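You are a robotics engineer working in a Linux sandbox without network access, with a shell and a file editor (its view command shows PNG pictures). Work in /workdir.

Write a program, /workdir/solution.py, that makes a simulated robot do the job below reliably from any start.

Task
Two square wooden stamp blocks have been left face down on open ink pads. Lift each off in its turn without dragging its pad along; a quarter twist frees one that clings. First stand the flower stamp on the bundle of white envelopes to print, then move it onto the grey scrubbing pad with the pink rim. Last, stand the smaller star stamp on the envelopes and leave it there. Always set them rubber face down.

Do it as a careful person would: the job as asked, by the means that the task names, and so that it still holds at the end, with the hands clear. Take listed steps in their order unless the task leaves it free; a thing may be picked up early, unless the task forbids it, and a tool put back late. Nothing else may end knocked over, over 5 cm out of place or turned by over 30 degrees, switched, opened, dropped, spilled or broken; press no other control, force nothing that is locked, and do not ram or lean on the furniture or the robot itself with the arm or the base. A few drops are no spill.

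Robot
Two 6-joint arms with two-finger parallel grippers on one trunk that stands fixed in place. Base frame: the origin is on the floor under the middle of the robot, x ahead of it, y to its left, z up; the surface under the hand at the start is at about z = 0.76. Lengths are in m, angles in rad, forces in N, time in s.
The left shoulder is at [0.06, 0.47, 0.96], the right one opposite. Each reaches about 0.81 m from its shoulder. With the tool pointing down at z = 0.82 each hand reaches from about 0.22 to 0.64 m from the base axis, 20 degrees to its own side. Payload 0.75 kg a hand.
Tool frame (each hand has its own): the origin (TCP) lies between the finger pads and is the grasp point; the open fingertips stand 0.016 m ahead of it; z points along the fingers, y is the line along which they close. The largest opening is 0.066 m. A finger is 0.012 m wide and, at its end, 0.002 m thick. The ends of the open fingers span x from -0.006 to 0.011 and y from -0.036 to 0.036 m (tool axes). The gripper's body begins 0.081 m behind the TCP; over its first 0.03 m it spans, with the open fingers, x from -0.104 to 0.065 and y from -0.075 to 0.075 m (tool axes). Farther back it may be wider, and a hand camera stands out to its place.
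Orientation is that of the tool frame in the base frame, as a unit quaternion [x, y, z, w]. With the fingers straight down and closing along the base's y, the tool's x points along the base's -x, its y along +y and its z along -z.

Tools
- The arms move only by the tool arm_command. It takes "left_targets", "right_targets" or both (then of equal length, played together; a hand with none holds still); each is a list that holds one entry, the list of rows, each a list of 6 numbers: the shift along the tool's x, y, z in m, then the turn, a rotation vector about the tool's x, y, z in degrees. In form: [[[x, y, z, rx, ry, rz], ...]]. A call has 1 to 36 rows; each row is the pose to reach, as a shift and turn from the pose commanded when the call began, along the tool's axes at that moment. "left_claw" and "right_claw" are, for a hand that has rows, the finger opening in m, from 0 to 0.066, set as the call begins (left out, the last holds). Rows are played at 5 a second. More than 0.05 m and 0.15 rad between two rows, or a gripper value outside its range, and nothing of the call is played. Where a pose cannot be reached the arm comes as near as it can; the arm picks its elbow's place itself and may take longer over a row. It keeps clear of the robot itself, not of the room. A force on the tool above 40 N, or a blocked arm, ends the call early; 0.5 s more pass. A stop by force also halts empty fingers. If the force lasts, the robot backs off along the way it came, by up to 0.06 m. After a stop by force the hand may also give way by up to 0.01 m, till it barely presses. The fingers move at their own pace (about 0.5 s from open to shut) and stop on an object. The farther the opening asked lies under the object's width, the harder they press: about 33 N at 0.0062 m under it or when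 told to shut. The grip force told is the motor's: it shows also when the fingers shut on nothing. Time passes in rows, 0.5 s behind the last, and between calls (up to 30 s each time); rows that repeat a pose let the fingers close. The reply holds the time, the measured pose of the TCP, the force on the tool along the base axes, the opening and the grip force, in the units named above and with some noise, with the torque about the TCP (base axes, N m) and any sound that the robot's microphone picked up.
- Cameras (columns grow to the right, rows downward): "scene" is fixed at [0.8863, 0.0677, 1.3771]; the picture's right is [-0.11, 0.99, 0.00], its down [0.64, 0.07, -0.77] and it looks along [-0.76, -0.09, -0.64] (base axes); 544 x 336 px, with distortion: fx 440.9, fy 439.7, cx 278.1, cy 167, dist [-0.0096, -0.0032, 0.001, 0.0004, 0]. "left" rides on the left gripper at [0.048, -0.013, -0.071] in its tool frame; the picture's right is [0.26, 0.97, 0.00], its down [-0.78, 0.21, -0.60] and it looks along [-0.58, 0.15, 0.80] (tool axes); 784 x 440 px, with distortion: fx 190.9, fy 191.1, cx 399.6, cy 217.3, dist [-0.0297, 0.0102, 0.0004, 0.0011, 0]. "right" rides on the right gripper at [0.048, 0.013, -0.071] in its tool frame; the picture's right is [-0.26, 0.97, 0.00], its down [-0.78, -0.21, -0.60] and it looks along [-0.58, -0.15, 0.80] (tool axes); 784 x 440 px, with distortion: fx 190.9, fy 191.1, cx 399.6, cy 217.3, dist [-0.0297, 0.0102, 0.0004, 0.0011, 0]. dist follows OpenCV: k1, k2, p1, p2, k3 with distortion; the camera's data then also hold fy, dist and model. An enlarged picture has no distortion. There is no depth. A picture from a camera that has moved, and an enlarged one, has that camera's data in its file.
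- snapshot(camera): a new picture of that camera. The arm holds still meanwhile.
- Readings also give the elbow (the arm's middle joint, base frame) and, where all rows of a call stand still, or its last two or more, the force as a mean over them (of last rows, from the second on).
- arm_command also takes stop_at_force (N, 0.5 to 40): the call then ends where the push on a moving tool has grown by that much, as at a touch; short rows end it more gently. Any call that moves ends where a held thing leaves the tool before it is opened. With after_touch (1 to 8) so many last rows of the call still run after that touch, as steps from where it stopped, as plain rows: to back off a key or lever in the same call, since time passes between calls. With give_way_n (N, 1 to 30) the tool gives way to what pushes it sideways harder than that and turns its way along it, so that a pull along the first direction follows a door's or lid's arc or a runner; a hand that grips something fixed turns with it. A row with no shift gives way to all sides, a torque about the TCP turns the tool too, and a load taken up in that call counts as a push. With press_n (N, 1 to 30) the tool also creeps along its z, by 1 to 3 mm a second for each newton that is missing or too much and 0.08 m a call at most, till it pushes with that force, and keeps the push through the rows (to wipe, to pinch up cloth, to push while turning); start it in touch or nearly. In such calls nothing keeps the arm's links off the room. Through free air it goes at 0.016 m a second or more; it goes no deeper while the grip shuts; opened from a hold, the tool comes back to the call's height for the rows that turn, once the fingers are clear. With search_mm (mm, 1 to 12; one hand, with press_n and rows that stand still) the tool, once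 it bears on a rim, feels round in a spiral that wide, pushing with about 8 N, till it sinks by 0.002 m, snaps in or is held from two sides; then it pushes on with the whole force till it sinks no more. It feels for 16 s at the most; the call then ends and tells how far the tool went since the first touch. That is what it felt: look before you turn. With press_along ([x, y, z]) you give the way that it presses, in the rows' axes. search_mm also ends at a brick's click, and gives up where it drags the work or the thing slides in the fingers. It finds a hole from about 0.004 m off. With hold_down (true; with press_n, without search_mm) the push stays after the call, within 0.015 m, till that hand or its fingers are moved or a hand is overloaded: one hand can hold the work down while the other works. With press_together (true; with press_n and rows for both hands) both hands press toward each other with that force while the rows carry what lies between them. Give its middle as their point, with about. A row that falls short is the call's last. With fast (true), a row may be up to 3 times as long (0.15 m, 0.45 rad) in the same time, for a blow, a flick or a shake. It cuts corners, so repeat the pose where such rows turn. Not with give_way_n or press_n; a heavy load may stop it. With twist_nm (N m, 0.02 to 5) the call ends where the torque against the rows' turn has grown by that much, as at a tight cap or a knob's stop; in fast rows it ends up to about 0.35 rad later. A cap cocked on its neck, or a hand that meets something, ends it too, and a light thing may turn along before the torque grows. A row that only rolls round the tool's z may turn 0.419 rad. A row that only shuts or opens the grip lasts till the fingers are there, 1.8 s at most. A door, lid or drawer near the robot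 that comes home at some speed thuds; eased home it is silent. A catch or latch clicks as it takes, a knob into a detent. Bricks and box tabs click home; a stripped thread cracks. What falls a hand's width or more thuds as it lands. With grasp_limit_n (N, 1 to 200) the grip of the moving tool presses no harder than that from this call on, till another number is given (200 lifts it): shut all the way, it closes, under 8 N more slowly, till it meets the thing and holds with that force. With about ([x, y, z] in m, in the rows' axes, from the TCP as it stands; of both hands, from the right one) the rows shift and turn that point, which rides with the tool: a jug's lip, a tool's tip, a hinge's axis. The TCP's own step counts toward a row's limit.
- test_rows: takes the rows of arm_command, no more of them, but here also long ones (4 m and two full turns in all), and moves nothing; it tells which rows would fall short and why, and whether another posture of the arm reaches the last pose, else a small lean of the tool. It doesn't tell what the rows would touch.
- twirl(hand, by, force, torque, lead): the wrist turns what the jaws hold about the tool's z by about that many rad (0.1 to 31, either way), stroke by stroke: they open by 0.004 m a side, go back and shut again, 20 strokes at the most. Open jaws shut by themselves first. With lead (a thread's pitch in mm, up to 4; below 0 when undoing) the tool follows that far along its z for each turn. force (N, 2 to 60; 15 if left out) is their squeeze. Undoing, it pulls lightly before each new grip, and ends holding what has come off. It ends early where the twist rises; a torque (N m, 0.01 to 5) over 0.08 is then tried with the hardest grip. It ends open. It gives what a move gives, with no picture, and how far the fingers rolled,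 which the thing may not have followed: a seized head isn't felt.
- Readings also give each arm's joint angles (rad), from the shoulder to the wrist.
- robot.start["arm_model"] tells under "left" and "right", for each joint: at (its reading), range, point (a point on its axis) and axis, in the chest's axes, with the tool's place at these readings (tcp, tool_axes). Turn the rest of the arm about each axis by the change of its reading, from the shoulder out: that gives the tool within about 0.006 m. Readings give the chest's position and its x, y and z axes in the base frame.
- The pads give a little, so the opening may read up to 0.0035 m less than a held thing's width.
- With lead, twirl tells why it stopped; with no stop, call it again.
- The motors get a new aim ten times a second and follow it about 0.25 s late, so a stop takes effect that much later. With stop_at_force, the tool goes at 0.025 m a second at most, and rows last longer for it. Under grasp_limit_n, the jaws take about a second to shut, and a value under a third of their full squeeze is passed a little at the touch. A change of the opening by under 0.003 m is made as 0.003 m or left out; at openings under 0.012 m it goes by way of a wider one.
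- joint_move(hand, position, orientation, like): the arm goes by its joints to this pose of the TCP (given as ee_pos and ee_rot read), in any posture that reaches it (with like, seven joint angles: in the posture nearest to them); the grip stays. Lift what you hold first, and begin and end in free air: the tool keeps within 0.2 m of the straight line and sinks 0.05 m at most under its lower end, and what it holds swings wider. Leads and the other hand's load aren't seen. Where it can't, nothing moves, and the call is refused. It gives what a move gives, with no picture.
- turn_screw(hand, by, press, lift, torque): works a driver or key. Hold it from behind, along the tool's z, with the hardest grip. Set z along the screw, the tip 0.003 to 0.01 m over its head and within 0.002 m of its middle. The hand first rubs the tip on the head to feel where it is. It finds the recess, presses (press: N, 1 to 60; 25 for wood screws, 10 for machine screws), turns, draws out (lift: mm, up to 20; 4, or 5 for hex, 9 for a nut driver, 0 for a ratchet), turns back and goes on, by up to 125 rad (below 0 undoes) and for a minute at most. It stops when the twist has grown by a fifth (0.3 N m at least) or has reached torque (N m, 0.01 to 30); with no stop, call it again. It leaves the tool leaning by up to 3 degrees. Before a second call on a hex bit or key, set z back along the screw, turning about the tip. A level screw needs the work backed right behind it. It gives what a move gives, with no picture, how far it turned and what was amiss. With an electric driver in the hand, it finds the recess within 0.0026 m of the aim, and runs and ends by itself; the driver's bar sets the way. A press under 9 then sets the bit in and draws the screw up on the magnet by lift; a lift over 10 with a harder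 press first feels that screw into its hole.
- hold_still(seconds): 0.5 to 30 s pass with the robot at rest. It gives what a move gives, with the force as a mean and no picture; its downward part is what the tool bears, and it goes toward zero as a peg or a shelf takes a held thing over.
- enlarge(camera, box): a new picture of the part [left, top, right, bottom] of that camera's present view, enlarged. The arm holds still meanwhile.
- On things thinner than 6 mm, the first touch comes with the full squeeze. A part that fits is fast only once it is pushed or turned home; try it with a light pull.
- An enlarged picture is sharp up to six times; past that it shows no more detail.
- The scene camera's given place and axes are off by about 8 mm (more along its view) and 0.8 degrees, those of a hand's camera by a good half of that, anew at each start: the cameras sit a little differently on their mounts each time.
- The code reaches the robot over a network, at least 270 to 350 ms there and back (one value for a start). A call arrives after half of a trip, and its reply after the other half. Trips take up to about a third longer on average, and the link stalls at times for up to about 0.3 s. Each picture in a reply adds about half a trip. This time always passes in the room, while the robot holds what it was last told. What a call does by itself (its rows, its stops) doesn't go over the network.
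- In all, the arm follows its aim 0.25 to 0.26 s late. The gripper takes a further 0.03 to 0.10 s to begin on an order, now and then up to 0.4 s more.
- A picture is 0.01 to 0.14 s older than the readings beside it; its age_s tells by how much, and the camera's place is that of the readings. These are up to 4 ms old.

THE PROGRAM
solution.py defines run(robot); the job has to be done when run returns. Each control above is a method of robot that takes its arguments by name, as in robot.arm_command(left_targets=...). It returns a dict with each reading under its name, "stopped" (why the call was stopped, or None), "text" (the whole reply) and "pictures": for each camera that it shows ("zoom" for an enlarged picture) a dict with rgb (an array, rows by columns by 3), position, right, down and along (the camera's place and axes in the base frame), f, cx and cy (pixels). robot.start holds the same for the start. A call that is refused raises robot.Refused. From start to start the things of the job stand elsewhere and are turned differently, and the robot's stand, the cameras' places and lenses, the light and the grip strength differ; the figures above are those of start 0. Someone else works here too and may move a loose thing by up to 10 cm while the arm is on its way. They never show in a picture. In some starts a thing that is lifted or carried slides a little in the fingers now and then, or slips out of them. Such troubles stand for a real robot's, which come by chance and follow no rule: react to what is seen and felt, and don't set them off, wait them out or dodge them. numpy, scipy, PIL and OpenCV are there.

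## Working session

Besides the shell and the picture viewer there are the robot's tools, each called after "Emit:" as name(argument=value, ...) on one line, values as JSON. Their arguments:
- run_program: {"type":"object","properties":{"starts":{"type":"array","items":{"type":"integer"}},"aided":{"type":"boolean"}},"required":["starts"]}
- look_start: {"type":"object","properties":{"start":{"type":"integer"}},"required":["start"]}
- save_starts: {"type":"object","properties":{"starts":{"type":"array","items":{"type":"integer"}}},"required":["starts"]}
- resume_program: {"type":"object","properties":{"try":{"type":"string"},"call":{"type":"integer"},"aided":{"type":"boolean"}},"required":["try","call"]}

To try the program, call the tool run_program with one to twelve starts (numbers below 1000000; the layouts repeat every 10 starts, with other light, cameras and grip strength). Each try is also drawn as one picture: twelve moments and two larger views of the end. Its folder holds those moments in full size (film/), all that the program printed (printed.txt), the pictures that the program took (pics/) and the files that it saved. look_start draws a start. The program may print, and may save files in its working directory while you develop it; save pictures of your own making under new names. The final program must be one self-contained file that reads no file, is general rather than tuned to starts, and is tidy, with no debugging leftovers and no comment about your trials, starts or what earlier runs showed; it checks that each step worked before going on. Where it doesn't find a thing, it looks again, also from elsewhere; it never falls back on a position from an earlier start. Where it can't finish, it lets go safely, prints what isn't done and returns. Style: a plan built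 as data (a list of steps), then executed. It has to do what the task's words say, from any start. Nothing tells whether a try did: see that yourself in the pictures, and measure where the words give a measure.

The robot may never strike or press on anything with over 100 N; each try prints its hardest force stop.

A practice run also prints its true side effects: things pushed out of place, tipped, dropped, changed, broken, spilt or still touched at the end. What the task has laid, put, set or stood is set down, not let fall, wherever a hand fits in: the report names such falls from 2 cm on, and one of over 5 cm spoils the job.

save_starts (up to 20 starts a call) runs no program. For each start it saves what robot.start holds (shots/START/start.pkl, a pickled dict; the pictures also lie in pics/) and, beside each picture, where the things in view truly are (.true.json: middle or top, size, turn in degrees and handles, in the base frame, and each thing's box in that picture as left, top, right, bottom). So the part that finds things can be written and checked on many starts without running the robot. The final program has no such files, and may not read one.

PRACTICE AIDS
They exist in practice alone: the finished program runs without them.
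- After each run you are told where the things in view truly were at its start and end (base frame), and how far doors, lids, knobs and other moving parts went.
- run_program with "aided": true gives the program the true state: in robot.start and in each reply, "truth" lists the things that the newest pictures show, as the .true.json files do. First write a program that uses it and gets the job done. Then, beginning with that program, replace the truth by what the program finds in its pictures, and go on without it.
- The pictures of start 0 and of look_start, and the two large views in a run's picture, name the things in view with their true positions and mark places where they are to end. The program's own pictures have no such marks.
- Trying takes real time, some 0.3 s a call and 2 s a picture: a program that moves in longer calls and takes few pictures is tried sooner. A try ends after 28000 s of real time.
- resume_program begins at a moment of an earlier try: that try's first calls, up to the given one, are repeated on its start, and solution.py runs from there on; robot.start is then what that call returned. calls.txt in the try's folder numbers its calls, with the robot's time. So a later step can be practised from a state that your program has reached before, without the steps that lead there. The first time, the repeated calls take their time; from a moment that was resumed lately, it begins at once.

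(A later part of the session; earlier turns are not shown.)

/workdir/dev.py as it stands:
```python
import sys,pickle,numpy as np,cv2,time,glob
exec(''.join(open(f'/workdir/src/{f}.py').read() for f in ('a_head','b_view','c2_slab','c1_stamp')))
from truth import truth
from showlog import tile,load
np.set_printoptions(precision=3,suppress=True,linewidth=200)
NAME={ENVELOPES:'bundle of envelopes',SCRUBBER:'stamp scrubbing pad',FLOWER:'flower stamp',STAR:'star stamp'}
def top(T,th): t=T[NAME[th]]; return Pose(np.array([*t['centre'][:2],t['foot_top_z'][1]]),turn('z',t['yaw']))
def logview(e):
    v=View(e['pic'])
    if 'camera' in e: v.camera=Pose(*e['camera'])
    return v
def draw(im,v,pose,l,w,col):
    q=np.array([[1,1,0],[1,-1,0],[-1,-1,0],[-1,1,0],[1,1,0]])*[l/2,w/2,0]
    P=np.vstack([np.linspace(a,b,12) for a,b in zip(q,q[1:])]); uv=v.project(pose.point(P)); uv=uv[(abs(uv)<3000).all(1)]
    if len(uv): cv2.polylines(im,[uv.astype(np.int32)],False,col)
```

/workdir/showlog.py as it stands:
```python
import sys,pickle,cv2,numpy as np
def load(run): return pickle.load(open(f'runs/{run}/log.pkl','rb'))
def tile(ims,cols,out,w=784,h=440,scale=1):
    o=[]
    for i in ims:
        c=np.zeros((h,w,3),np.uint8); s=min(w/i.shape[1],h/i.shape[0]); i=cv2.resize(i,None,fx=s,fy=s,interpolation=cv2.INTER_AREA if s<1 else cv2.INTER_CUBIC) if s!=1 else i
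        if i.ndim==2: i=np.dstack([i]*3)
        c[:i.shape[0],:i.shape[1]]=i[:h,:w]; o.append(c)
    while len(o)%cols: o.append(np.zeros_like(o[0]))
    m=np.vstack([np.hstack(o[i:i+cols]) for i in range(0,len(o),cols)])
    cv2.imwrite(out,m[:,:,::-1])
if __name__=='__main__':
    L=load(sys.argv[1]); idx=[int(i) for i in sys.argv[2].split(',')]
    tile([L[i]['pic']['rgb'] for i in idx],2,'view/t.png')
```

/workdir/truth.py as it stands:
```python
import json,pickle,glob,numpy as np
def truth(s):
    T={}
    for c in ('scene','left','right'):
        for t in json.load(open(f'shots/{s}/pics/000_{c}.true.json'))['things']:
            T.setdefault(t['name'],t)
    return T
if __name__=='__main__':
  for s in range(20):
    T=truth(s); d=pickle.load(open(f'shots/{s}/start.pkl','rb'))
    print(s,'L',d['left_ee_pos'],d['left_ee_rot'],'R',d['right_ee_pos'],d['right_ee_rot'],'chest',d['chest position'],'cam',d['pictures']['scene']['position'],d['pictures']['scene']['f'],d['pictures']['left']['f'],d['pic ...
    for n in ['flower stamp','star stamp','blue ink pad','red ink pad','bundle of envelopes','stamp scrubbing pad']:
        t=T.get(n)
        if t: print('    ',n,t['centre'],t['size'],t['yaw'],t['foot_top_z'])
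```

```bash
cd /workdir && cat src/d_arm.py src/e_hand.py
```

```text
# ---------------------------------------------------------------- one arm

JOINTS = [0, 1, 3, 4, 5, 6]     # the third of the seven readings is a dummy
SHOULDER = 1
# A joint's aim has to lead it: against the arm's weight, and against friction in the way that it turns.
# The shoulder's figures are for each metre that the wrist stands out.
WEIGHT_LEAD = np.array([0.0, -0.055, -0.0045, 0.0, 0.002, 0.0])
FRICTION_LEAD = np.array([0.003, 0.043, 0.007, 0.002, 0.003, 0.003])


class Kinematics:
    def __init__(self, start, side):
        model = start["arm_model"][side]
        chest = Pose(np.array(start["chest position"]), np.array(start["chest axes"]).T)
        self.zero = np.array(model["at"])[JOINTS]
        self.limits = np.array(model["range"])[JOINTS].T
        self.points = chest.point(np.array(model["point"])[JOINTS])
        self.axes = np.array(model["axis"])[JOINTS] @ chest.axes.T
        self.axes /= np.linalg.norm(self.axes, axis=1, keepdims=True)
        self.tool = Pose(chest.point(model["tcp"]), orthonormal(chest.axes @ np.array(model["tool_axes"]).T))
        self.shoulder, elbow, wrist = self.points[[SHOULDER, 2, 4]]
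        self.hand_length = np.linalg.norm(self.tool.at - wrist)
        self.arm_length = np.linalg.norm(elbow - self.shoulder) + np.linalg.norm(wrist - elbow)

    def shoulder_to_wrist(self, pose):
        return pose.point([0, 0, -self.hand_length]) - self.shoulder

    def forward(self, joints):
        """The tool's pose and the Jacobian."""
        link, points, axes = Pose(np.zeros(3), np.eye(3)), [], []
        for axis, point, angle in zip(self.axes, self.points, joints - self.zero):
            points.append(link.point(point))
            axes.append(link.axes @ axis)
            rotation = from_rotvec(axis * angle)
            link = link @ Pose(point - rotation @ point, rotation)
        tool = link @ self.tool
        return tool, np.vstack([np.cross(axes, tool.at - np.array(points)).T, np.array(axes).T])

    def inverse(self, pose, joints):
        """The joint angles that come nearest to a pose, in the posture of the given ones."""
        span = self.shoulder_to_wrist(pose)
        pose = pose.shifted(span * min(0.0, (self.arm_length - 0.006) / np.linalg.norm(span) - 1))
        for _ in range(40):
            tool, jacobian = self.forward(joints)
            error = np.r_[pose.at - tool.at, cv2.Rodrigues(pose.axes @ tool.axes.T)[0].ravel()]
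            if np.abs(error).max() < 1e-4:
                return joints
            step = np.linalg.solve(jacobian.T @ jacobian + 1e-6 * np.eye(6), jacobian.T @ error)
            joints = np.clip(joints + step * min(1.0, 0.3 / np.abs(step).max()), *self.limits)
        raise Setback("a pose is out of the arm's reach")


class Arm:
    """Moves one hand. Its poses are the readings with the hand's measured lean taken out."""

    def __init__(self, robot, side):
        self.robot, self.side = robot, side
        self.model = Kinematics(robot.start, side)
        self.lean = np.eye(3)
        self.ways = np.zeros(6)     # in which way each joint last turned
        self.note(robot.start)
        self.lose_command()

    def note(self, reply):
        self.reading = Pose(np.array(reply[f"{self.side}_ee_pos"]),
                            Rotation.from_quat(reply[f"{self.side}_ee_rot"]).as_matrix())
        self.posture = reply[f"{self.side}_joint angles"]
        self.joints = np.array(self.posture)[JOINTS]
        self.width = reply[f"{self.side}_width"]

    @property
    def pose(self):
        return Pose(self.reading.at, self.lean @ self.reading.axes)

    def as_read(self, pose):
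        return Pose(pose.at, self.lean.T @ pose.axes)

    def distance_to(self, point):
        return apart(point, self.model.shoulder)

    def heading_to(self, point):
        return bearing(point - self.model.shoulder)

    def reaches(self, *poses):
        """Whether the arm gets to these poses without being stretched straight or wound up."""
        return all(np.linalg.norm(self.model.shoulder_to_wrist(self.as_read(pose))) < self.model.arm_length - 0.018
                   and abs(wrap(tool_heading(pose) - self.heading_to(pose.at))) < 85 for pose in poses)

    def lose_command(self):
        self.command, self.command_known = self.reading, False

    def anchor(self):
        """In free air: command an absolute pose, so that later rows start from a known one."""
        if self.command_known:
            return
        pose = self.reading
        try:
            self.note(self.robot.joint_move(
                hand=self.side, position=pose.at.tolist(), like=self.posture,
                orientation=Rotation.from_matrix(pose.axes).as_quat().tolist()))
        except self.robot.Refused:
            return
        self.command, self.command_known = pose, True

    def play(self, aims, **options):
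        for first in range(0, len(aims), 36):
            batch = aims[first:first + 36]
            rows = [np.r_[row.at, np.degrees(rotvec(row.axes))].tolist()
                    for row in (self.command.inverse() @ aim for aim in batch)]
            try:
                reply = self.robot.arm_command(**{f"{self.side}_targets": [rows]}, **options)
            except self.robot.Refused as refusal:
                raise Setback(f"a move of the {self.side} arm was refused: {refusal}") from None
            self.note(reply)
            self.command = batch[-1]
            if reply["stopped"]:
                self.lose_command()
                raise Setback(f"the {self.side} arm was stopped: {reply['stopped']}")

    def aim_for(self, joints):
        lead = WEIGHT_LEAD + FRICTION_LEAD * self.ways
        lead[SHOULDER] *= np.linalg.norm(self.model.shoulder_to_wrist(self.model.forward(joints)[0])[:2])
        return self.model.forward(joints + lead)[0]

    def follow(self, path):
        """Go along the poses, with each joint's lead added to its aim."""
        joints, earlier, aims = self.joints, self.joints, [self.command]
        for pose in path:
            joints = self.model.inverse(self.as_read(pose), joints)
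            turning = np.abs(joints - earlier) > 0.002
            self.ways = np.where(turning, np.sign(joints - earlier), self.ways)
            earlier = np.where(turning, joints, earlier)
            aims += aims[-1].towards(self.aim_for(joints), 0.048, 0.145)
        self.play(aims[1:] + aims[-1:])
        if np.linalg.norm(self.reading.at - path[-1].at) > 0.035:
            self.lose_command()
            raise Setback(f"the {self.side} arm fell short of its aim")

    def move(self, *poses, step=0.03):
        """Go straight from pose to pose, so far in each row."""
        path = [self.pose]
        for pose in poses:
            path += path[-1].towards(pose, step, 0.12)
        self.follow(path[1:])

    def settle(self, pose, step, tolerance=0.002):
        """Go to a pose and take out what the soft joints leave over."""
        aim = pose
        for _ in range(4):
            self.move(aim, step=step)
            miss = pose.at - self.pose.at
            if np.linalg.norm(miss * [1, 1, 0.6]) < tolerance:
                return
            aim = aim.shifted(0.7 * miss)

    def rise_to(self, z, step=0.015):
        """Go straight up until the hand is at least about this high."""
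        goal = Pose(np.array([*self.pose.at[:2], z]), self.pose.axes)
        for extra in (0.0, 0.004, 0.008, 0.012):
            if self.pose.at[2] > z - 0.003:
                return
            self.move(goal.raised(extra), step=step)

    def relax(self):
        """Stay put, but stop pressing on whatever the hand touches."""
        self.ways = np.zeros(6)
        self.play(self.command.towards(self.aim_for(self.joints), 0.048, 0.145))

    def claw(self, width):
        self.play([self.command] * 4, **{f"{self.side}_claw": width})


# ---------------------------------------------------------------- cameras

class Camera:
    def __init__(self, robot, name):
        self.robot, self.name = robot, name

    def look(self):
        return View(self.robot.snapshot(camera=self.name)["pictures"][self.name])

    def enlarge(self, box):
        return View(self.robot.enlarge(camera=self.name, box=box)["pictures"]["zoom"])


class HandCamera(Camera):
    """Gives its pictures the camera's pose as it is relative to the true fingers."""

    def __init__(self, robot, arm):
        super().__init__(robot, arm.side)
        self.arm = arm
        self.mount = None
        # Over several pictures, only the open fingers stay dark.
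        self.silhouette = View(robot.start["pictures"][arm.side]).rgb[..., 0]

    def look(self):
        view = super().look()
        if self.mount is None and self.arm.width > OPEN - 0.001:
            self.silhouette = np.maximum(self.silhouette, view.rgb[..., 0])
            self.mount = find_mount(view, self.arm.reading, self.silhouette)
        return self.corrected(view)

    def enlarge(self, box):
        return self.corrected(super().enlarge(box))

    def corrected(self, view):
        tool = self.arm.reading
        if self.mount is not None:
            view.camera = view.camera.shifted(tool.axes @ self.mount)
        view.camera = view.camera.turned(self.arm.lean, tool.at)
        return view


# ---------------------------------------------------------------- handling a stamp

TRAVEL_Z = 0.87         # an empty hand goes from place to place above this
HOVER = 0.035           # so far over a grasp, the fingertips are clear of the stamp's top
TILTS = range(0, 55, 5)
SLIGHT_SLOPE = 9


def grasp_on_stamp(tilt):
    """The tool's pose in a stamp's axes: its sides held low, with the fingertips clear of its face."""
    depth = 0.018 - 0.006 * np.sin(np.radians(tilt))
    axes = tool_axes(0, tilt)
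    return Pose(np.array([depth / 2 * np.tan(np.radians(tilt)), 0, -depth]) - axes @ FINGERTIP, axes)


class Hand(Arm):
    """An arm with its camera and with the stamp that it holds."""

    def __init__(self, robot, side):
        super().__init__(robot, side)
        self.camera = HandCamera(robot, self)
        self.rest = Pose(np.array([0.32, np.copysign(0.33, self.model.shoulder[1]), 1.02]), tool_axes(0, 0))
        self.stamp = None
        self.in_hand = None     # the held stamp's pose in tool axes
        self.taken_from = None  # the point that its face stood on

    def travel(self, pose):
        self.rise_to(TRAVEL_Z)
        self.anchor()
        self.move(pose)

    def park(self):
        if np.linalg.norm(self.pose.at - self.rest.at) > 0.03:
            self.travel(self.rest)

    def go_to_see(self, point, distance):
        """Go where the camera sees this point clear of the fingers."""
        for tilt in TILTS:
            axes = tool_axes(self.heading_to(point), tilt)
            pose = Pose(point - axes @ [0.025, 0, distance], axes)
            if self.reaches(pose):
                break
        self.travel(pose.raised(max(0.0, TRAVEL_Z - pose.at[2])))

    def sight(self, stamp, around, span):
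        """Look at a stamp that stands near the hand.

        A slight slope of its top is the hand's own lean, and is taken out of the readings.
        """
        view = self.camera.look()
        top = find_stamp(view, stamp, around, span)
        if top is None:
            raise Setback(f"the {self.side} hand does not see the {stamp.name} where it was")
        if top.slope < SLIGHT_SLOPE:
            correction = levelling(top.axes[:, 2])
            self.lean = correction @ self.lean
            top, view.camera = top.turned(correction, self.pose.at), view.camera.turned(correction, self.pose.at)
        view.hide(block_corners(stamp, top, 0.004))
        return top, view

    def close_in(self, stamp, top, grasp):
        """Bring the open fingers round the stamp, aiming anew from each picture."""
        self.travel((top @ grasp).raised(max(HOVER, TRAVEL_Z - (top @ grasp).at[2])))
        top = self.home_on(stamp, top, grasp, HOVER, slack=0.004)
        if grasp.axes[2, 2] < -np.cos(np.radians(37)):
            return self.home_on(stamp, top, grasp, 0.0, slack=0.003)
        # Down at the grasp, the camera of a hand this flat sees the stamp's top edge-on.
        self.settle(top @ grasp, step=0.012)
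        return top

    def home_on(self, stamp, top, grasp, height, slack):
        """Come to rest at this height over the grasp."""
        for _ in range(5):
            self.settle((top @ grasp).raised(height), step=0.012)
            top, _ = self.sight(stamp, top, 0.12)
            miss = np.abs(top.local(self.pose.at - height * UP) - grasp.at)
            if miss[1] < slack and miss.max() < 2 * slack:
                return top
            if miss.max() > (0.03 if height else 0.012):
                raise Setback(f"the {stamp.name} is no longer where the hand aimed")
        raise Setback(f"the {self.side} hand does not come to rest at the {stamp.name}")

    def grip(self, stamp, top):
        self.claw(0.0)
        self.stamp, self.in_hand = stamp, self.pose.inverse() @ top
        self.taken_from = top.point([0, 0, -stamp.height])
        self.check_hold()

    def holds(self):
        return self.stamp is not None and -0.005 < self.width - self.stamp.side < 0.004

    def check_hold(self):
        if not self.holds():
            raise Setback(f"the fingers do not hold the {self.stamp.name}")

    def look_past_load(self):
        """Take a picture, see how the stamp now lies in the fingers, and mark what it hides."""
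        self.check_hold()
        view = self.camera.look()
        top = find_stamp(view, self.stamp, self.pose @ self.in_hand, 0.04)
        if top is not None:
            self.in_hand = self.pose.inverse() @ top
        view.hide(block_corners(self.stamp, self.pose @ self.in_hand, 0.004))
        return view

    def look_behind_load(self):
        """The same with all of the picture hidden from the fingertips on."""
        view = self.look_past_load()
        view.hide(self.pose.point(list(product((0.012, -0.03), np.linspace(-0.15, 0.15, 13), (0.016,)))))
        return view

    def underside(self, pose):
        """How high the held stamp's lowest corner is with the hand in this pose."""
        return block_corners(self.stamp, pose @ self.in_hand)[:, 2].min()

    def lift_to(self, z, step=0.01):
        self.rise_to(self.pose.at[2] + z - self.underside(self.pose), step)
        self.check_hold()

    def lift_off_pad(self):
        """Lift the stamp a little; if its pad comes along, set it back and twist it free."""
        for _ in range(3):
            top, before = self.pose @ self.in_hand, self.look_behind_load()
            self.lift_to(self.taken_from[2] + 0.01, step=0.005)
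            if not pad_came_along(before, self.look_behind_load(), top):
                return
            self.touch_down(self.standing_pose(self.taken_from, tool_heading(self.pose)))
            quarter = np.copysign(90, wrap(self.heading_to(top.at) - tool_heading(self.pose)))
            start = self.pose
            self.follow([start.turned(turn("z", angle), top.at) for angle in np.linspace(0, quarter, 16)[1:]])
        self.release()
        raise Setback("the ink pad clings to its stamp")

    def standing_pose(self, spot, heading):
        """The hand's pose, at this heading, in which the held stamp stands level on the spot."""
        top = self.pose @ self.in_hand
        pose = self.pose.turned(levelling(top.axes[:, 2], most=20), top.at)
        pose = pose.turned(turn("z", heading - tool_heading(pose)), top.at).shifted(spot - top.at)
        return pose.raised(spot[2] - self.underside(pose))

    def touch_down(self, pose):
        """Lower the stamp in small steps until the hand no longer follows."""
        self.settle(pose.raised(0.009), step=0.008, tolerance=0.004)
        for depth in np.arange(0.003, 0.03, 0.004):
            self.move(pose.raised(-depth), step=0.004)
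            self.check_hold()
            if self.pose.at[2] - pose.at[2] + depth > 0.006:
                return self.relax()
        raise Setback(f"the {self.stamp.name} meets nothing to stand on")

    def release(self):
        self.stamp = None
        if self.width < OPEN - 0.002:
            self.claw(OPEN)
```

```bash
cd /workdir && cat src/f_job.py src/x_spy.py build.sh lg.py sub.py
```

```text
# ---------------------------------------------------------------- carrying out the plan

ATTEMPTS = 7
COMFORTABLE_REACH = 0.69    # up to here a hand needs no more than a moderate tilt
FARTHEST_REACH = 0.74
SEARCH_SPOTS = [np.array([x, side * y, TABLE_Z])
                for x, y in ((0.46, 0.1), (0.32, 0.1), (0.48, 0.26)) for side in (1, -1)]


class Job:
    def __init__(self, robot):
        self.scene = Camera(robot, "scene")
        self.hands = [Hand(robot, side) for side in ("left", "right")]
        self.known = {}         # where each thing was last seen
        self.ink_pads = {}      # where each stamp first stood

    @property
    def holder(self):
        return next((hand for hand in self.hands if hand.stamp), None)

    def nearest_hand(self, point):
        return min(self.hands, key=lambda hand: hand.distance_to(point))

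    def make_room_for(self, hand):
        for other in self.hands:
            if other is not hand and not other.stamp:
                other.park()

    # ------------------------------------------------------------ finding things

    def viewpoints(self, things):
        """Cameras to search with, one after another, each brought into place first."""
        yield self.scene
        self.make_room_for(None)
        yield self.scene
        spots = [self.known[thing].at for thing in things if thing in self.known]
        for spot in spots + SEARCH_SPOTS:
            hand = self.holder or self.nearest_hand(spot)
            if hand.distance_to(spot) < FARTHEST_REACH:
                self.make_room_for(hand)
                hand.go_to_see(spot, 0.2)
                yield hand.camera

    def locate(self, *things):
        for camera in self.viewpoints(things):
            things = self.search(camera, things)
            if not things:
                return
        raise Setback(f"no camera finds the {things[0].name}")

    def search(self, camera, things):
        """Note where one camera shows the things; gives those which it does not show."""
        view = camera.look()
        missing = [thing for thing in things if thing in STAMPS and not self.search_stamp(thing, camera, view)]
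        for stamp in STAMPS:
            if stamp in self.known:
                view.hide(block_corners(stamp, self.known[stamp], 0.008))
        if self.holder:
            view.hide(block_corners(self.holder.stamp, self.holder.pose @ self.holder.in_hand, 0.008))
        return missing + [thing for thing in things if thing in SLABS and not self.notice_slab(thing, view, 0.45)]

    def search_stamp(self, stamp, camera, view):
        level = TABLE_Z + INK_PAD.height + stamp.height
        spots = wooden_spots(view)[:6]
        if stamp in self.known:
            last = self.known[stamp].at
            spots = [last] + sorted(spots, key=lambda spot: apart(spot, last))
        for spot in spots:
            if view.shows(spot[None, None]).all():
                close_up = camera.enlarge(view.box_around(spot, 0.07))
                top = find_stamp(close_up, stamp, Pose(np.array([*spot[:2], level]), np.eye(3)), 0.07)
                if top is not None:
                    self.known[stamp] = Pose(close_up.onto_level(top.at, level), turn("z", top.heading))
                    self.ink_pads.setdefault(stamp, self.known[stamp].at)
                    return True
        return False

    def notice_slab(self, slab, view, least_seen):
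        """Update a slab's place from a picture; far from its last place, most of it has to show."""
        last = self.known.get(slab)
        sighting = find_slab(view, slab, last)
        if last is None or apart(sighting.pose.at, last.at) > 0.15:
            least_seen = 0.7
        if sighting.seen < least_seen or sighting.wrong > 0.06:
            return False
        self.known[slab] = sighting.pose
        return True

    # ------------------------------------------------------------ choosing hand, spot and grasp

    def next_hand(self, step):
        """The hand that is to take the stamp on from where this step leaves it, if any."""
        for later in PLAN[PLAN.index(step) + 1:]:
            if later.stamp is step.stamp and later.onto in self.known:
                return self.nearest_hand(self.known[later.onto].at)
        return None

    def spot_for(self, step, hand):
        """Where on the slab the stamp is to stand: near its middle, as far as the hands' reach allows."""
        slab = self.known[step.onto]
        leftward = slab.axes[:, 0] * np.copysign(1, slab.axes[1, 0])
        room = step.onto.length / 2 - 0.8 * step.stamp.side
        hands = (hand, self.next_hand(step) or hand)

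        def cost(aside):
            farthest = max(each.distance_to(slab.at + aside * leftward) for each in hands)
            return abs(aside - step.aside) + 3 * max(0.0, farthest - COMFORTABLE_REACH)

        return slab.at + leftward * min([step.aside, *np.linspace(-room, room, 21)], key=cost)

    def raised_things(self):
        """The slabs with their poses; an ink pad counts in both of the ways that it may lie."""
        slabs = [(slab, self.known[slab]) for slab in SLABS if slab in self.known]
        return slabs + [(INK_PAD, Pose(at, turn("z", heading))) for at in self.ink_pads.values() for heading in (0, 90)]

    def grasps(self, step, hand):
        """The ways in which a hand can do the step, as (cost, the stamp's pose, grasp on it)."""
        spot = self.spot_for(step, hand)
        goal = Pose(spot + step.stamp.height * UP, turn("z", hand.heading_to(spot)))
        for quarter, tilt in product(range(4), TILTS):
            top, grasp = self.known[step.stamp].spun(90 * quarter), grasp_on_stamp(tilt)
            if hand.reaches(top @ grasp, (top @ grasp).raised(HOVER), (goal @ grasp).raised(HOVER)):
                tips = (top @ grasp).point([FINGERTIP + [0, side * OPEN / 2, 0] for side in (-1, 1)])
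                blocked = any(tip[2] < TABLE_Z + slab.height - 0.001 and inset(slab, pose, tip) > -0.008
                              for tip in tips for slab, pose in self.raised_things())
                swing = abs(wrap(top.heading - hand.heading_to(top.at)))
                yield tilt + 0.1 * swing + 100 * blocked, top, grasp

    def best_grasp(self, step, hands):
        options = [(*option, hand) for hand in hands for option in self.grasps(step, hand)]
        if not options:
            raise Setback(f"no hand reaches both the {step.stamp.name} and the {step.onto.name}")
        return min(options, key=lambda option: option[0])[1:]

    def relay_for(self, step):
        """The earlier step to do again if the stamp has ended up too far from the hand that needs it."""
        if any(cost < 45 for hand in self.hands for cost, _, _ in self.grasps(step, hand)):
            return None
        for earlier in PLAN[:PLAN.index(step)]:
            if earlier.stamp is step.stamp:
                self.locate(earlier.onto)
                taker = self.next_hand(earlier)
                gain = taker.distance_to(self.known[step.stamp].at) - taker.distance_to(self.spot_for(earlier, taker))
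                return earlier if gain > 0.02 else None
        return None

    def standing_pose(self, step, hand):
        """How the hand is to set the stamp down; if it can, with a side square to the next hand."""
        spot, follower = self.spot_for(step, hand), self.next_hand(step)
        straight = hand.heading_to(spot)
        swing = wrap(follower.heading_to(spot) - straight, 90) if follower else 0.0
        for share in (1.0, 0.7, 0.4, 0.0):
            pose = hand.standing_pose(spot, straight + share * swing)
            if hand.reaches(pose.raised(HOVER)):
                break
        return pose

    def carrying_height(self, hand, goal):
        """Low over the table, but well above anything on the way."""
        way = np.linspace(hand.pose.at, goal.at, 20)
        stamps_near = any(apart(way, self.known[stamp].at).min() < 0.08
                          for stamp in STAMPS if stamp in self.known and stamp is not hand.stamp)
        return TABLE_Z + INK_PAD.height + 0.026 + FLOWER.height * stamps_near

    # ------------------------------------------------------------ one step

    def calibrate(self, hand):
        """Show the fingers to their camera against one background after another."""
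        if hand.camera.mount is None:
            hand.park()
            hand.camera.look()
        for spot in [self.known[slab].at for slab in SLABS if slab in self.known] + SEARCH_SPOTS:
            if hand.camera.mount is None and hand.distance_to(spot) < FARTHEST_REACH:
                hand.go_to_see(spot, 0.14)
                hand.camera.look()
        if hand.camera.mount is None:
            raise Setback(f"the {hand.side} camera does not make out its fingertips")

    def fetch(self, step):
        stamp = step.stamp
        top, _, hand = self.best_grasp(step, self.hands)
        self.make_room_for(hand)
        self.calibrate(hand)
        hand.go_to_see(top.at, 0.1)
        self.known[stamp], _ = hand.sight(stamp, top, 0.13)
        top, grasp, _ = self.best_grasp(step, [hand])
        self.known[stamp] = top = hand.close_in(stamp, top, grasp)
        hand.grip(stamp, top)
        if self.stands_on_ink(hand.taken_from):
            hand.lift_off_pad()

    def stands_on_ink(self, foot):
        return foot[2] > TABLE_Z + 0.004 and all(inset(slab, self.known[slab], foot) < 0
                                                 for slab in SLABS if slab in self.known)

    def carry(self, hand, goal):
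        height = self.carrying_height(hand, goal)
        try:
            hand.lift_to(height)
            hand.anchor()
            hand.move(goal.raised(height - hand.underside(goal)), step=0.018)
        finally:
            self.known[hand.stamp] = hand.pose @ hand.in_hand

    def deliver(self, step):
        """Carry the stamp until the hand's camera shows the right spot under it, and set it down."""
        hand = self.holder
        goal = self.standing_pose(step, hand)
        for _ in range(6):
            self.carry(hand, goal)
            seen = self.notice_slab(step.onto, hand.look_past_load(), least_seen=0.12)
            if not seen:
                self.locate(step.onto)
            aimed_at, goal = goal, self.standing_pose(step, hand)
            if seen and apart(goal.at, aimed_at.at) < 0.015:
                hand.touch_down(goal)
                self.known[step.stamp] = hand.pose @ hand.in_hand
                hand.release()
                return self.check_standing(step, hand)
        raise Setback(f"the hand does not get over the {step.onto.name}")

    def check_standing(self, step, hand):
        hand.rise_to(TRAVEL_Z)
        top, view = hand.sight(step.stamp, self.known[step.stamp], 0.06)
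        self.known[step.stamp] = top
        self.notice_slab(step.onto, view, least_seen=0.12)
        if top.slope >= SLIGHT_SLOPE or inset(step.onto, self.known[step.onto], top.at) < step.stamp.side / 2:
            raise Setback(f"the {step.stamp.name} does not stand squarely on the {step.onto.name}")

    def recover(self):
        """A hand without a stamp opens and backs off."""
        for hand in self.hands:
            if not hand.holds():
                hand.release()
                hand.rise_to(TRAVEL_Z)

    def carry_out(self, step):
        leg = step
        for _ in range(ATTEMPTS):
            try:
                self.recover()
                if not self.holder:
                    self.locate(step.stamp, step.onto)
                    leg = self.relay_for(step) or step
                    self.fetch(leg)
                self.deliver(leg)
                if leg is step:
                    return True
            except Setback as setback:
                print(f"Trying to {leg}: {setback}.")
        return False

    # ------------------------------------------------------------ the end

    def put_back(self, hand):
        if hand.holds():
            goal = hand.standing_pose(hand.taken_from, hand.heading_to(hand.taken_from))
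            self.carry(hand, goal)
            hand.touch_down(goal)

    def withdraw(self):
        """Leave both hands empty and clear of everything."""
        for hand in self.hands:
            for action in (lambda: self.put_back(hand), hand.release, hand.park):
                try:
                    action()
                except Setback as setback:
                    print(f"While withdrawing: {setback}.")

    def still_stands(self, step):
        try:
            self.locate(step.stamp, step.onto)
        except Setback:
            return False
        return inset(step.onto, self.known[step.onto], self.known[step.stamp].at) > 0.01


def run(robot):
    job = Job(robot)
    job.search(job.scene, STAMPS + SLABS)
    left_to_do = list(PLAN)
    while left_to_do and job.carry_out(left_to_do[0]):
        left_to_do.pop(0)
    job.withdraw()
    if not left_to_do:
        last_steps = {step.stamp: step for step in PLAN}.values()
        left_to_do = [step for step in last_steps if not (job.still_stands(step) or job.carry_out(step))]
        job.withdraw()
    for step in left_to_do:
        print(f"Not done: {step}.")
    if not left_to_do:
        print("Done: both stamps stand where they should.")


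import pickle, sys, traceback
np.set_printoptions(precision=4, suppress=True)
class Spy:
    def __init__(s, robot):
        s._r = robot; s.start = robot.start; s.Refused = robot.Refused; s.truth = {}; s.last = {}; s.log = []; s.calls = []; s.notes = []; s._note(robot.start)
        for c, p in robot.start['pictures'].items(): s._pic('start', c, False, p)
    def _note(s, r):
        for t in r.get('truth') or []: s.truth[t['name']] = t
        s.last.update({k: v for k, v in r.items() if k.startswith(('left_', 'right_', 'clock'))})
    def _pic(s, tag, cam, zoom, p):
        p = dict(p); p['jpg'] = cv2.imencode('.jpg', p.pop('rgb')[:, :, ::-1], [cv2.IMWRITE_JPEG_QUALITY, 96])[1]
        s.log.append(dict(tag=tag, cam=cam, zoom=zoom, pic=p, state=dict(s.last), truth=dict(s.truth), call=len(s.calls)))
    def __getattr__(s, name):
        def call(**kw):
            tag = '/'.join(f.name for f in traceback.extract_stack()[:-1] if f.filename == traceback.extract_stack()[-1].filename and f.name not in ('run', 'real_run', 'carry_out', 'play', 'follow', 'move', 'look', 'wrapped'))
            fr = sys._getframe(1); me = fr.f_locals.get('self'); ex = {}
            if name == 'arm_command':
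                aim = fr.f_locals['batch'][-1]; ex = dict(side=me.side, aim=(aim.at, aim.axes), q0=me.joints.copy(), known=me.command_known, n=len(fr.f_locals['batch']))
                try: ex['qaim'] = me.model.inverse(aim, me.joints)
                except Setback: pass
                f2 = sys._getframe(2)
                if 'path' in f2.f_locals: ex['goal'] = f2.f_locals['path'][-1].at
            r = getattr(s._r, name)(**kw); s._note(r)
            s.calls.append(dict(name=name, tag=tag, state=dict(s.last), truth=dict(s.truth), stopped=r.get('stopped'), text=r['text'][:600], **ex))
            for c, p in r.get('pictures', {}).items(): s._pic(tag, kw.get('camera'), c == 'zoom', p)
            return r
        return call
_corrected = HandCamera.corrected
def wrapped(self, view):
    view = _corrected(self, view); self.robot.log[-1].update(camera=(view.camera.at, view.camera.axes), lean=self.arm.lean, mount=self.mount); return view
HandCamera.corrected = wrapped
real_run = run
def run(robot):
    R = Spy(robot)
    try: real_run(R)
    finally: pickle.dump(dict(pics=R.log, calls=R.calls), open('log.pkl', 'wb'))
#!/bin/bash
cd /workdir/src
cat a_head.py b_view.py c2_slab.py c1_stamp.py d_arm.py e_hand.py f_job.py > ../solution.py
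if [ "$1" = spy ]; then cat x_spy.py >> ../solution.py; fi
cd ..; python3 -c "import ast;ast.parse(open('solution.py').read())"; python3 -m pyflakes solution.py 2>/dev/null; wc -l solution.py
from dev import *
import sys
def L(run):
    d=pickle.load(open(f'/workdir/runs/{run}/log.pkl','rb'))
    for e in d['pics']: e['pic']['rgb']=cv2.imdecode(e['pic']['jpg'],1)[:,:,::-1].copy()
    return d['pics'],d['calls']
SH={'flower stamp':'F','star stamp':'S','bundle of envelopes':'E','stamp scrubbing pad':'P','blue ink pad':'b','red ink pad':'r'}
def trace(run,a=0,b=999,only=None):
    P,C=L(run); prev={}; k={e['call']-1:i for i,e in enumerate(P)}
    for i,c in enumerate(C):
        ch=''
        for n,s in SH.items():
            t=c['truth'].get(n)
            if not t: continue
            cur=(np.array(t['centre']),t['yaw'],t.get('tilt',0))
            if n not in prev or np.abs(cur[0]-prev[n][0]).max()>.0015 or abs(cur[1]-prev[n][1])>1.5 or abs(cur[2]-prev[n][2])>1.5:
                ch+=f" {s}{(cur[0]*1e3).round().astype(int).tolist()} {cur[1]:.0f}/{cur[2]:.0f}"; prev[n]=cur
        if not a<=i<=b: continue
        if only and not (ch or c['stopped']): continue
        s=f"{i} {c['tag'].replace('/call','')[-42:]}"
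        if 'side' in c:
            h=c['side']; st=c['state']; s+=f" {h[0]} {(np.array(st[h+'_ee_pos'])*1e3).round().astype(int).tolist()} w{st[h+'_width']*1e3:.0f}"
            if 'goal' in c: s+=f" miss{((np.array(st[h+'_ee_pos'])-c['goal'])*1e3).round().astype(int).tolist()}"
            if 'touch' in c['tag']: s+=f" Fz{st[h+'_contact_force'][2]:.0f}"
        elif i in k: s+=f" pic{k[i]} {P[k[i]]['cam']}{' zoom' if P[k[i]]['zoom'] else ''}"
        else: s+=' '+c['name']
        print(s.replace(', ',','),ch.replace(', ',','),c['stopped'] or '')
def show(run,idx,cols=2,w=784,h=440):
    P,C=L(run); tile([P[i]['pic']['rgb'] for i in idx],cols,'/workdir/view/t.png',w,h)
if __name__=='__main__':
    trace(sys.argv[1],*[int(v) for v in sys.argv[2:]])
def sub(path, *pairs):
    s=open(path).read()
    for a,b in pairs:
        assert s.count(a)==1,(path,a,s.count(a))
        s=s.replace(a,b)
    open(path,'w').write(s)
```

```bash
cd /workdir && cat dev.py t10.py && ls runs && python3 lg.py 009_start19 10 40
```

```text
import sys,pickle,numpy as np,cv2,time,glob
exec(''.join(open(f'/workdir/src/{f}.py').read() for f in ('a_head','b_view','c2_slab','c1_stamp')))
from truth import truth
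from showlog import tile,load
np.set_printoptions(precision=3,suppress=True,linewidth=200)
NAME={ENVELOPES:'bundle of envelopes',SCRUBBER:'stamp scrubbing pad',FLOWER:'flower stamp',STAR:'star stamp'}
def top(T,th): t=T[NAME[th]]; return Pose(np.array([*t['centre'][:2],t['foot_top_z'][1]]),turn('z',t['yaw']))
def logview(e):
    v=View(e['pic'])
    if 'camera' in e: v.camera=Pose(*e['camera'])
    return v
def draw(im,v,pose,l,w,col):
    q=np.array([[1,1,0],[1,-1,0],[-1,-1,0],[-1,1,0],[1,1,0]])*[l/2,w/2,0]
    P=np.vstack([np.linspace(a,b,12) for a,b in zip(q,q[1:])]); uv=v.project(pose.point(P)); uv=uv[(abs(uv)<3000).all(1)]
    if len(uv): cv2.polylines(im,[uv.astype(np.int32)],False,col)
from lg import *
bad=0;n=0
for run in sorted(glob.glob('runs/009*')):
    P,C=L(run[5:]); out=[]
    for i,e in enumerate(P):
        if 'sight' in e['tag'] or 'load' in e['tag']:
            v=logview(e); h=e['cam']; S=e['state']; tool=Pose(np.array(S[h+'_ee_pos']),e['lean']@Rotation.from_quat(S[h+'_ee_rot']).as_matrix())
            st=min(STAMPS,key=lambda s:apart(top(e['truth'],s).at,tool.at)); t=top(e['truth'],st)
            p=find_stamp(v,st,t,.04 if 'load' in e['tag'] else .12); n+=1
            if p is None: bad+=1; out.append(f'[{i} none]'); continue
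            if 'load' in e['tag']:
                tips=p.local(tool.point([FINGERTIP+[x,y*st.side/2,0] for x in (-.0051,.0051) for y in (-1,1)]))
                out.append(f"{h[0]}{tool.slope-180:.0f}:{(tips[:,2].min()+.024)*1e3:.1f}/{(p.at-t.at)[2]*1e3:.0f}")
    print(run[9:],*out)
print(bad,n)
002_start0
003_start0
003_start3
004_start0
005_start1
005_start2
006_start1
008_start0
008_start3
008_start7
009_start11
009_start12
009_start14
009_start15
009_start16
009_start18
009_start19
009_start7
10 fetch/calibrate pic9 left  
11 fetch/go_to_see/travel l [468,53,900] w66 miss[-2,1,-1]  
12 fetch/sight pic10 left  
13 fetch/close_in/travel l [468,67,868] w66 miss[-2,2,-2]  
14 fetch/close_in/home_on/settle l [469,67,833] w66 miss[0,2,0]  
15 fetch/close_in/home_on/settle l [470,63,833] w66 miss[1,0,0]  
16 fetch/close_in/home_on/sight pic11 left  
17 fetch/close_in/home_on/settle l [470,66,798] w66 miss[0,2,0]  
18 fetch/close_in/home_on/sight pic12 left  
19 fetch/grip/claw l [469,67,797] w45  
20 ft_off_pad/look_behind_load/look_past_load pic13 left  
21 fetch/lift_off_pad/lift_to/rise_to l [470,68,807] w45 miss[1,2,0]  F[471,72,789] -90/0 
22 ft_off_pad/look_behind_load/look_past_load pic14 left  
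23 deliver/carry/lift_to/rise_to l [470,70,821] w45 miss[0,2,0]  F[471,73,803] -90/0 
24 deliver/carry l [411,70,823] w0 miss[70,3,2]  F[428,68,783] -66/90 b[493,76,768] -78/0 stopped in row 5 (left hand): the held thing left the tool; the commanded pose is now the measured one
25 recover/release/claw l [411,70,823] w66  
26 recover/rise_to l [411,67,883] w66 miss[0,-3,13]  
27 locate/search pic15 scene  
28 locate/search/search_stamp/enlarge pic16 scene zoom  
29 locate/search/search_stamp/enlarge pic17 scene zoom  
30 locate/search/search_stamp/enlarge pic18 scene zoom  
31 locate/search/search_stamp/enlarge pic19 scene zoom  
32 locate/search/search_stamp/enlarge pic20 scene zoom  
33 locate/search/search_stamp/enlarge pic21 scene zoom  
34 iewpoints/make_room_for/park/travel/anchor joint_move  
35 ocate/viewpoints/make_room_for/park/travel l [321,333,1020] w66 miss[1,3,0]  
36 locate/search pic22 scene  
37 locate/search/search_stamp/enlarge pic23 scene zoom  
38 locate/search/search_stamp/enlarge pic24 scene zoom  
39 locate/search/search_stamp/enlarge pic25 scene zoom  
40 locate/search/search_stamp/enlarge pic26 scene zoom  
```

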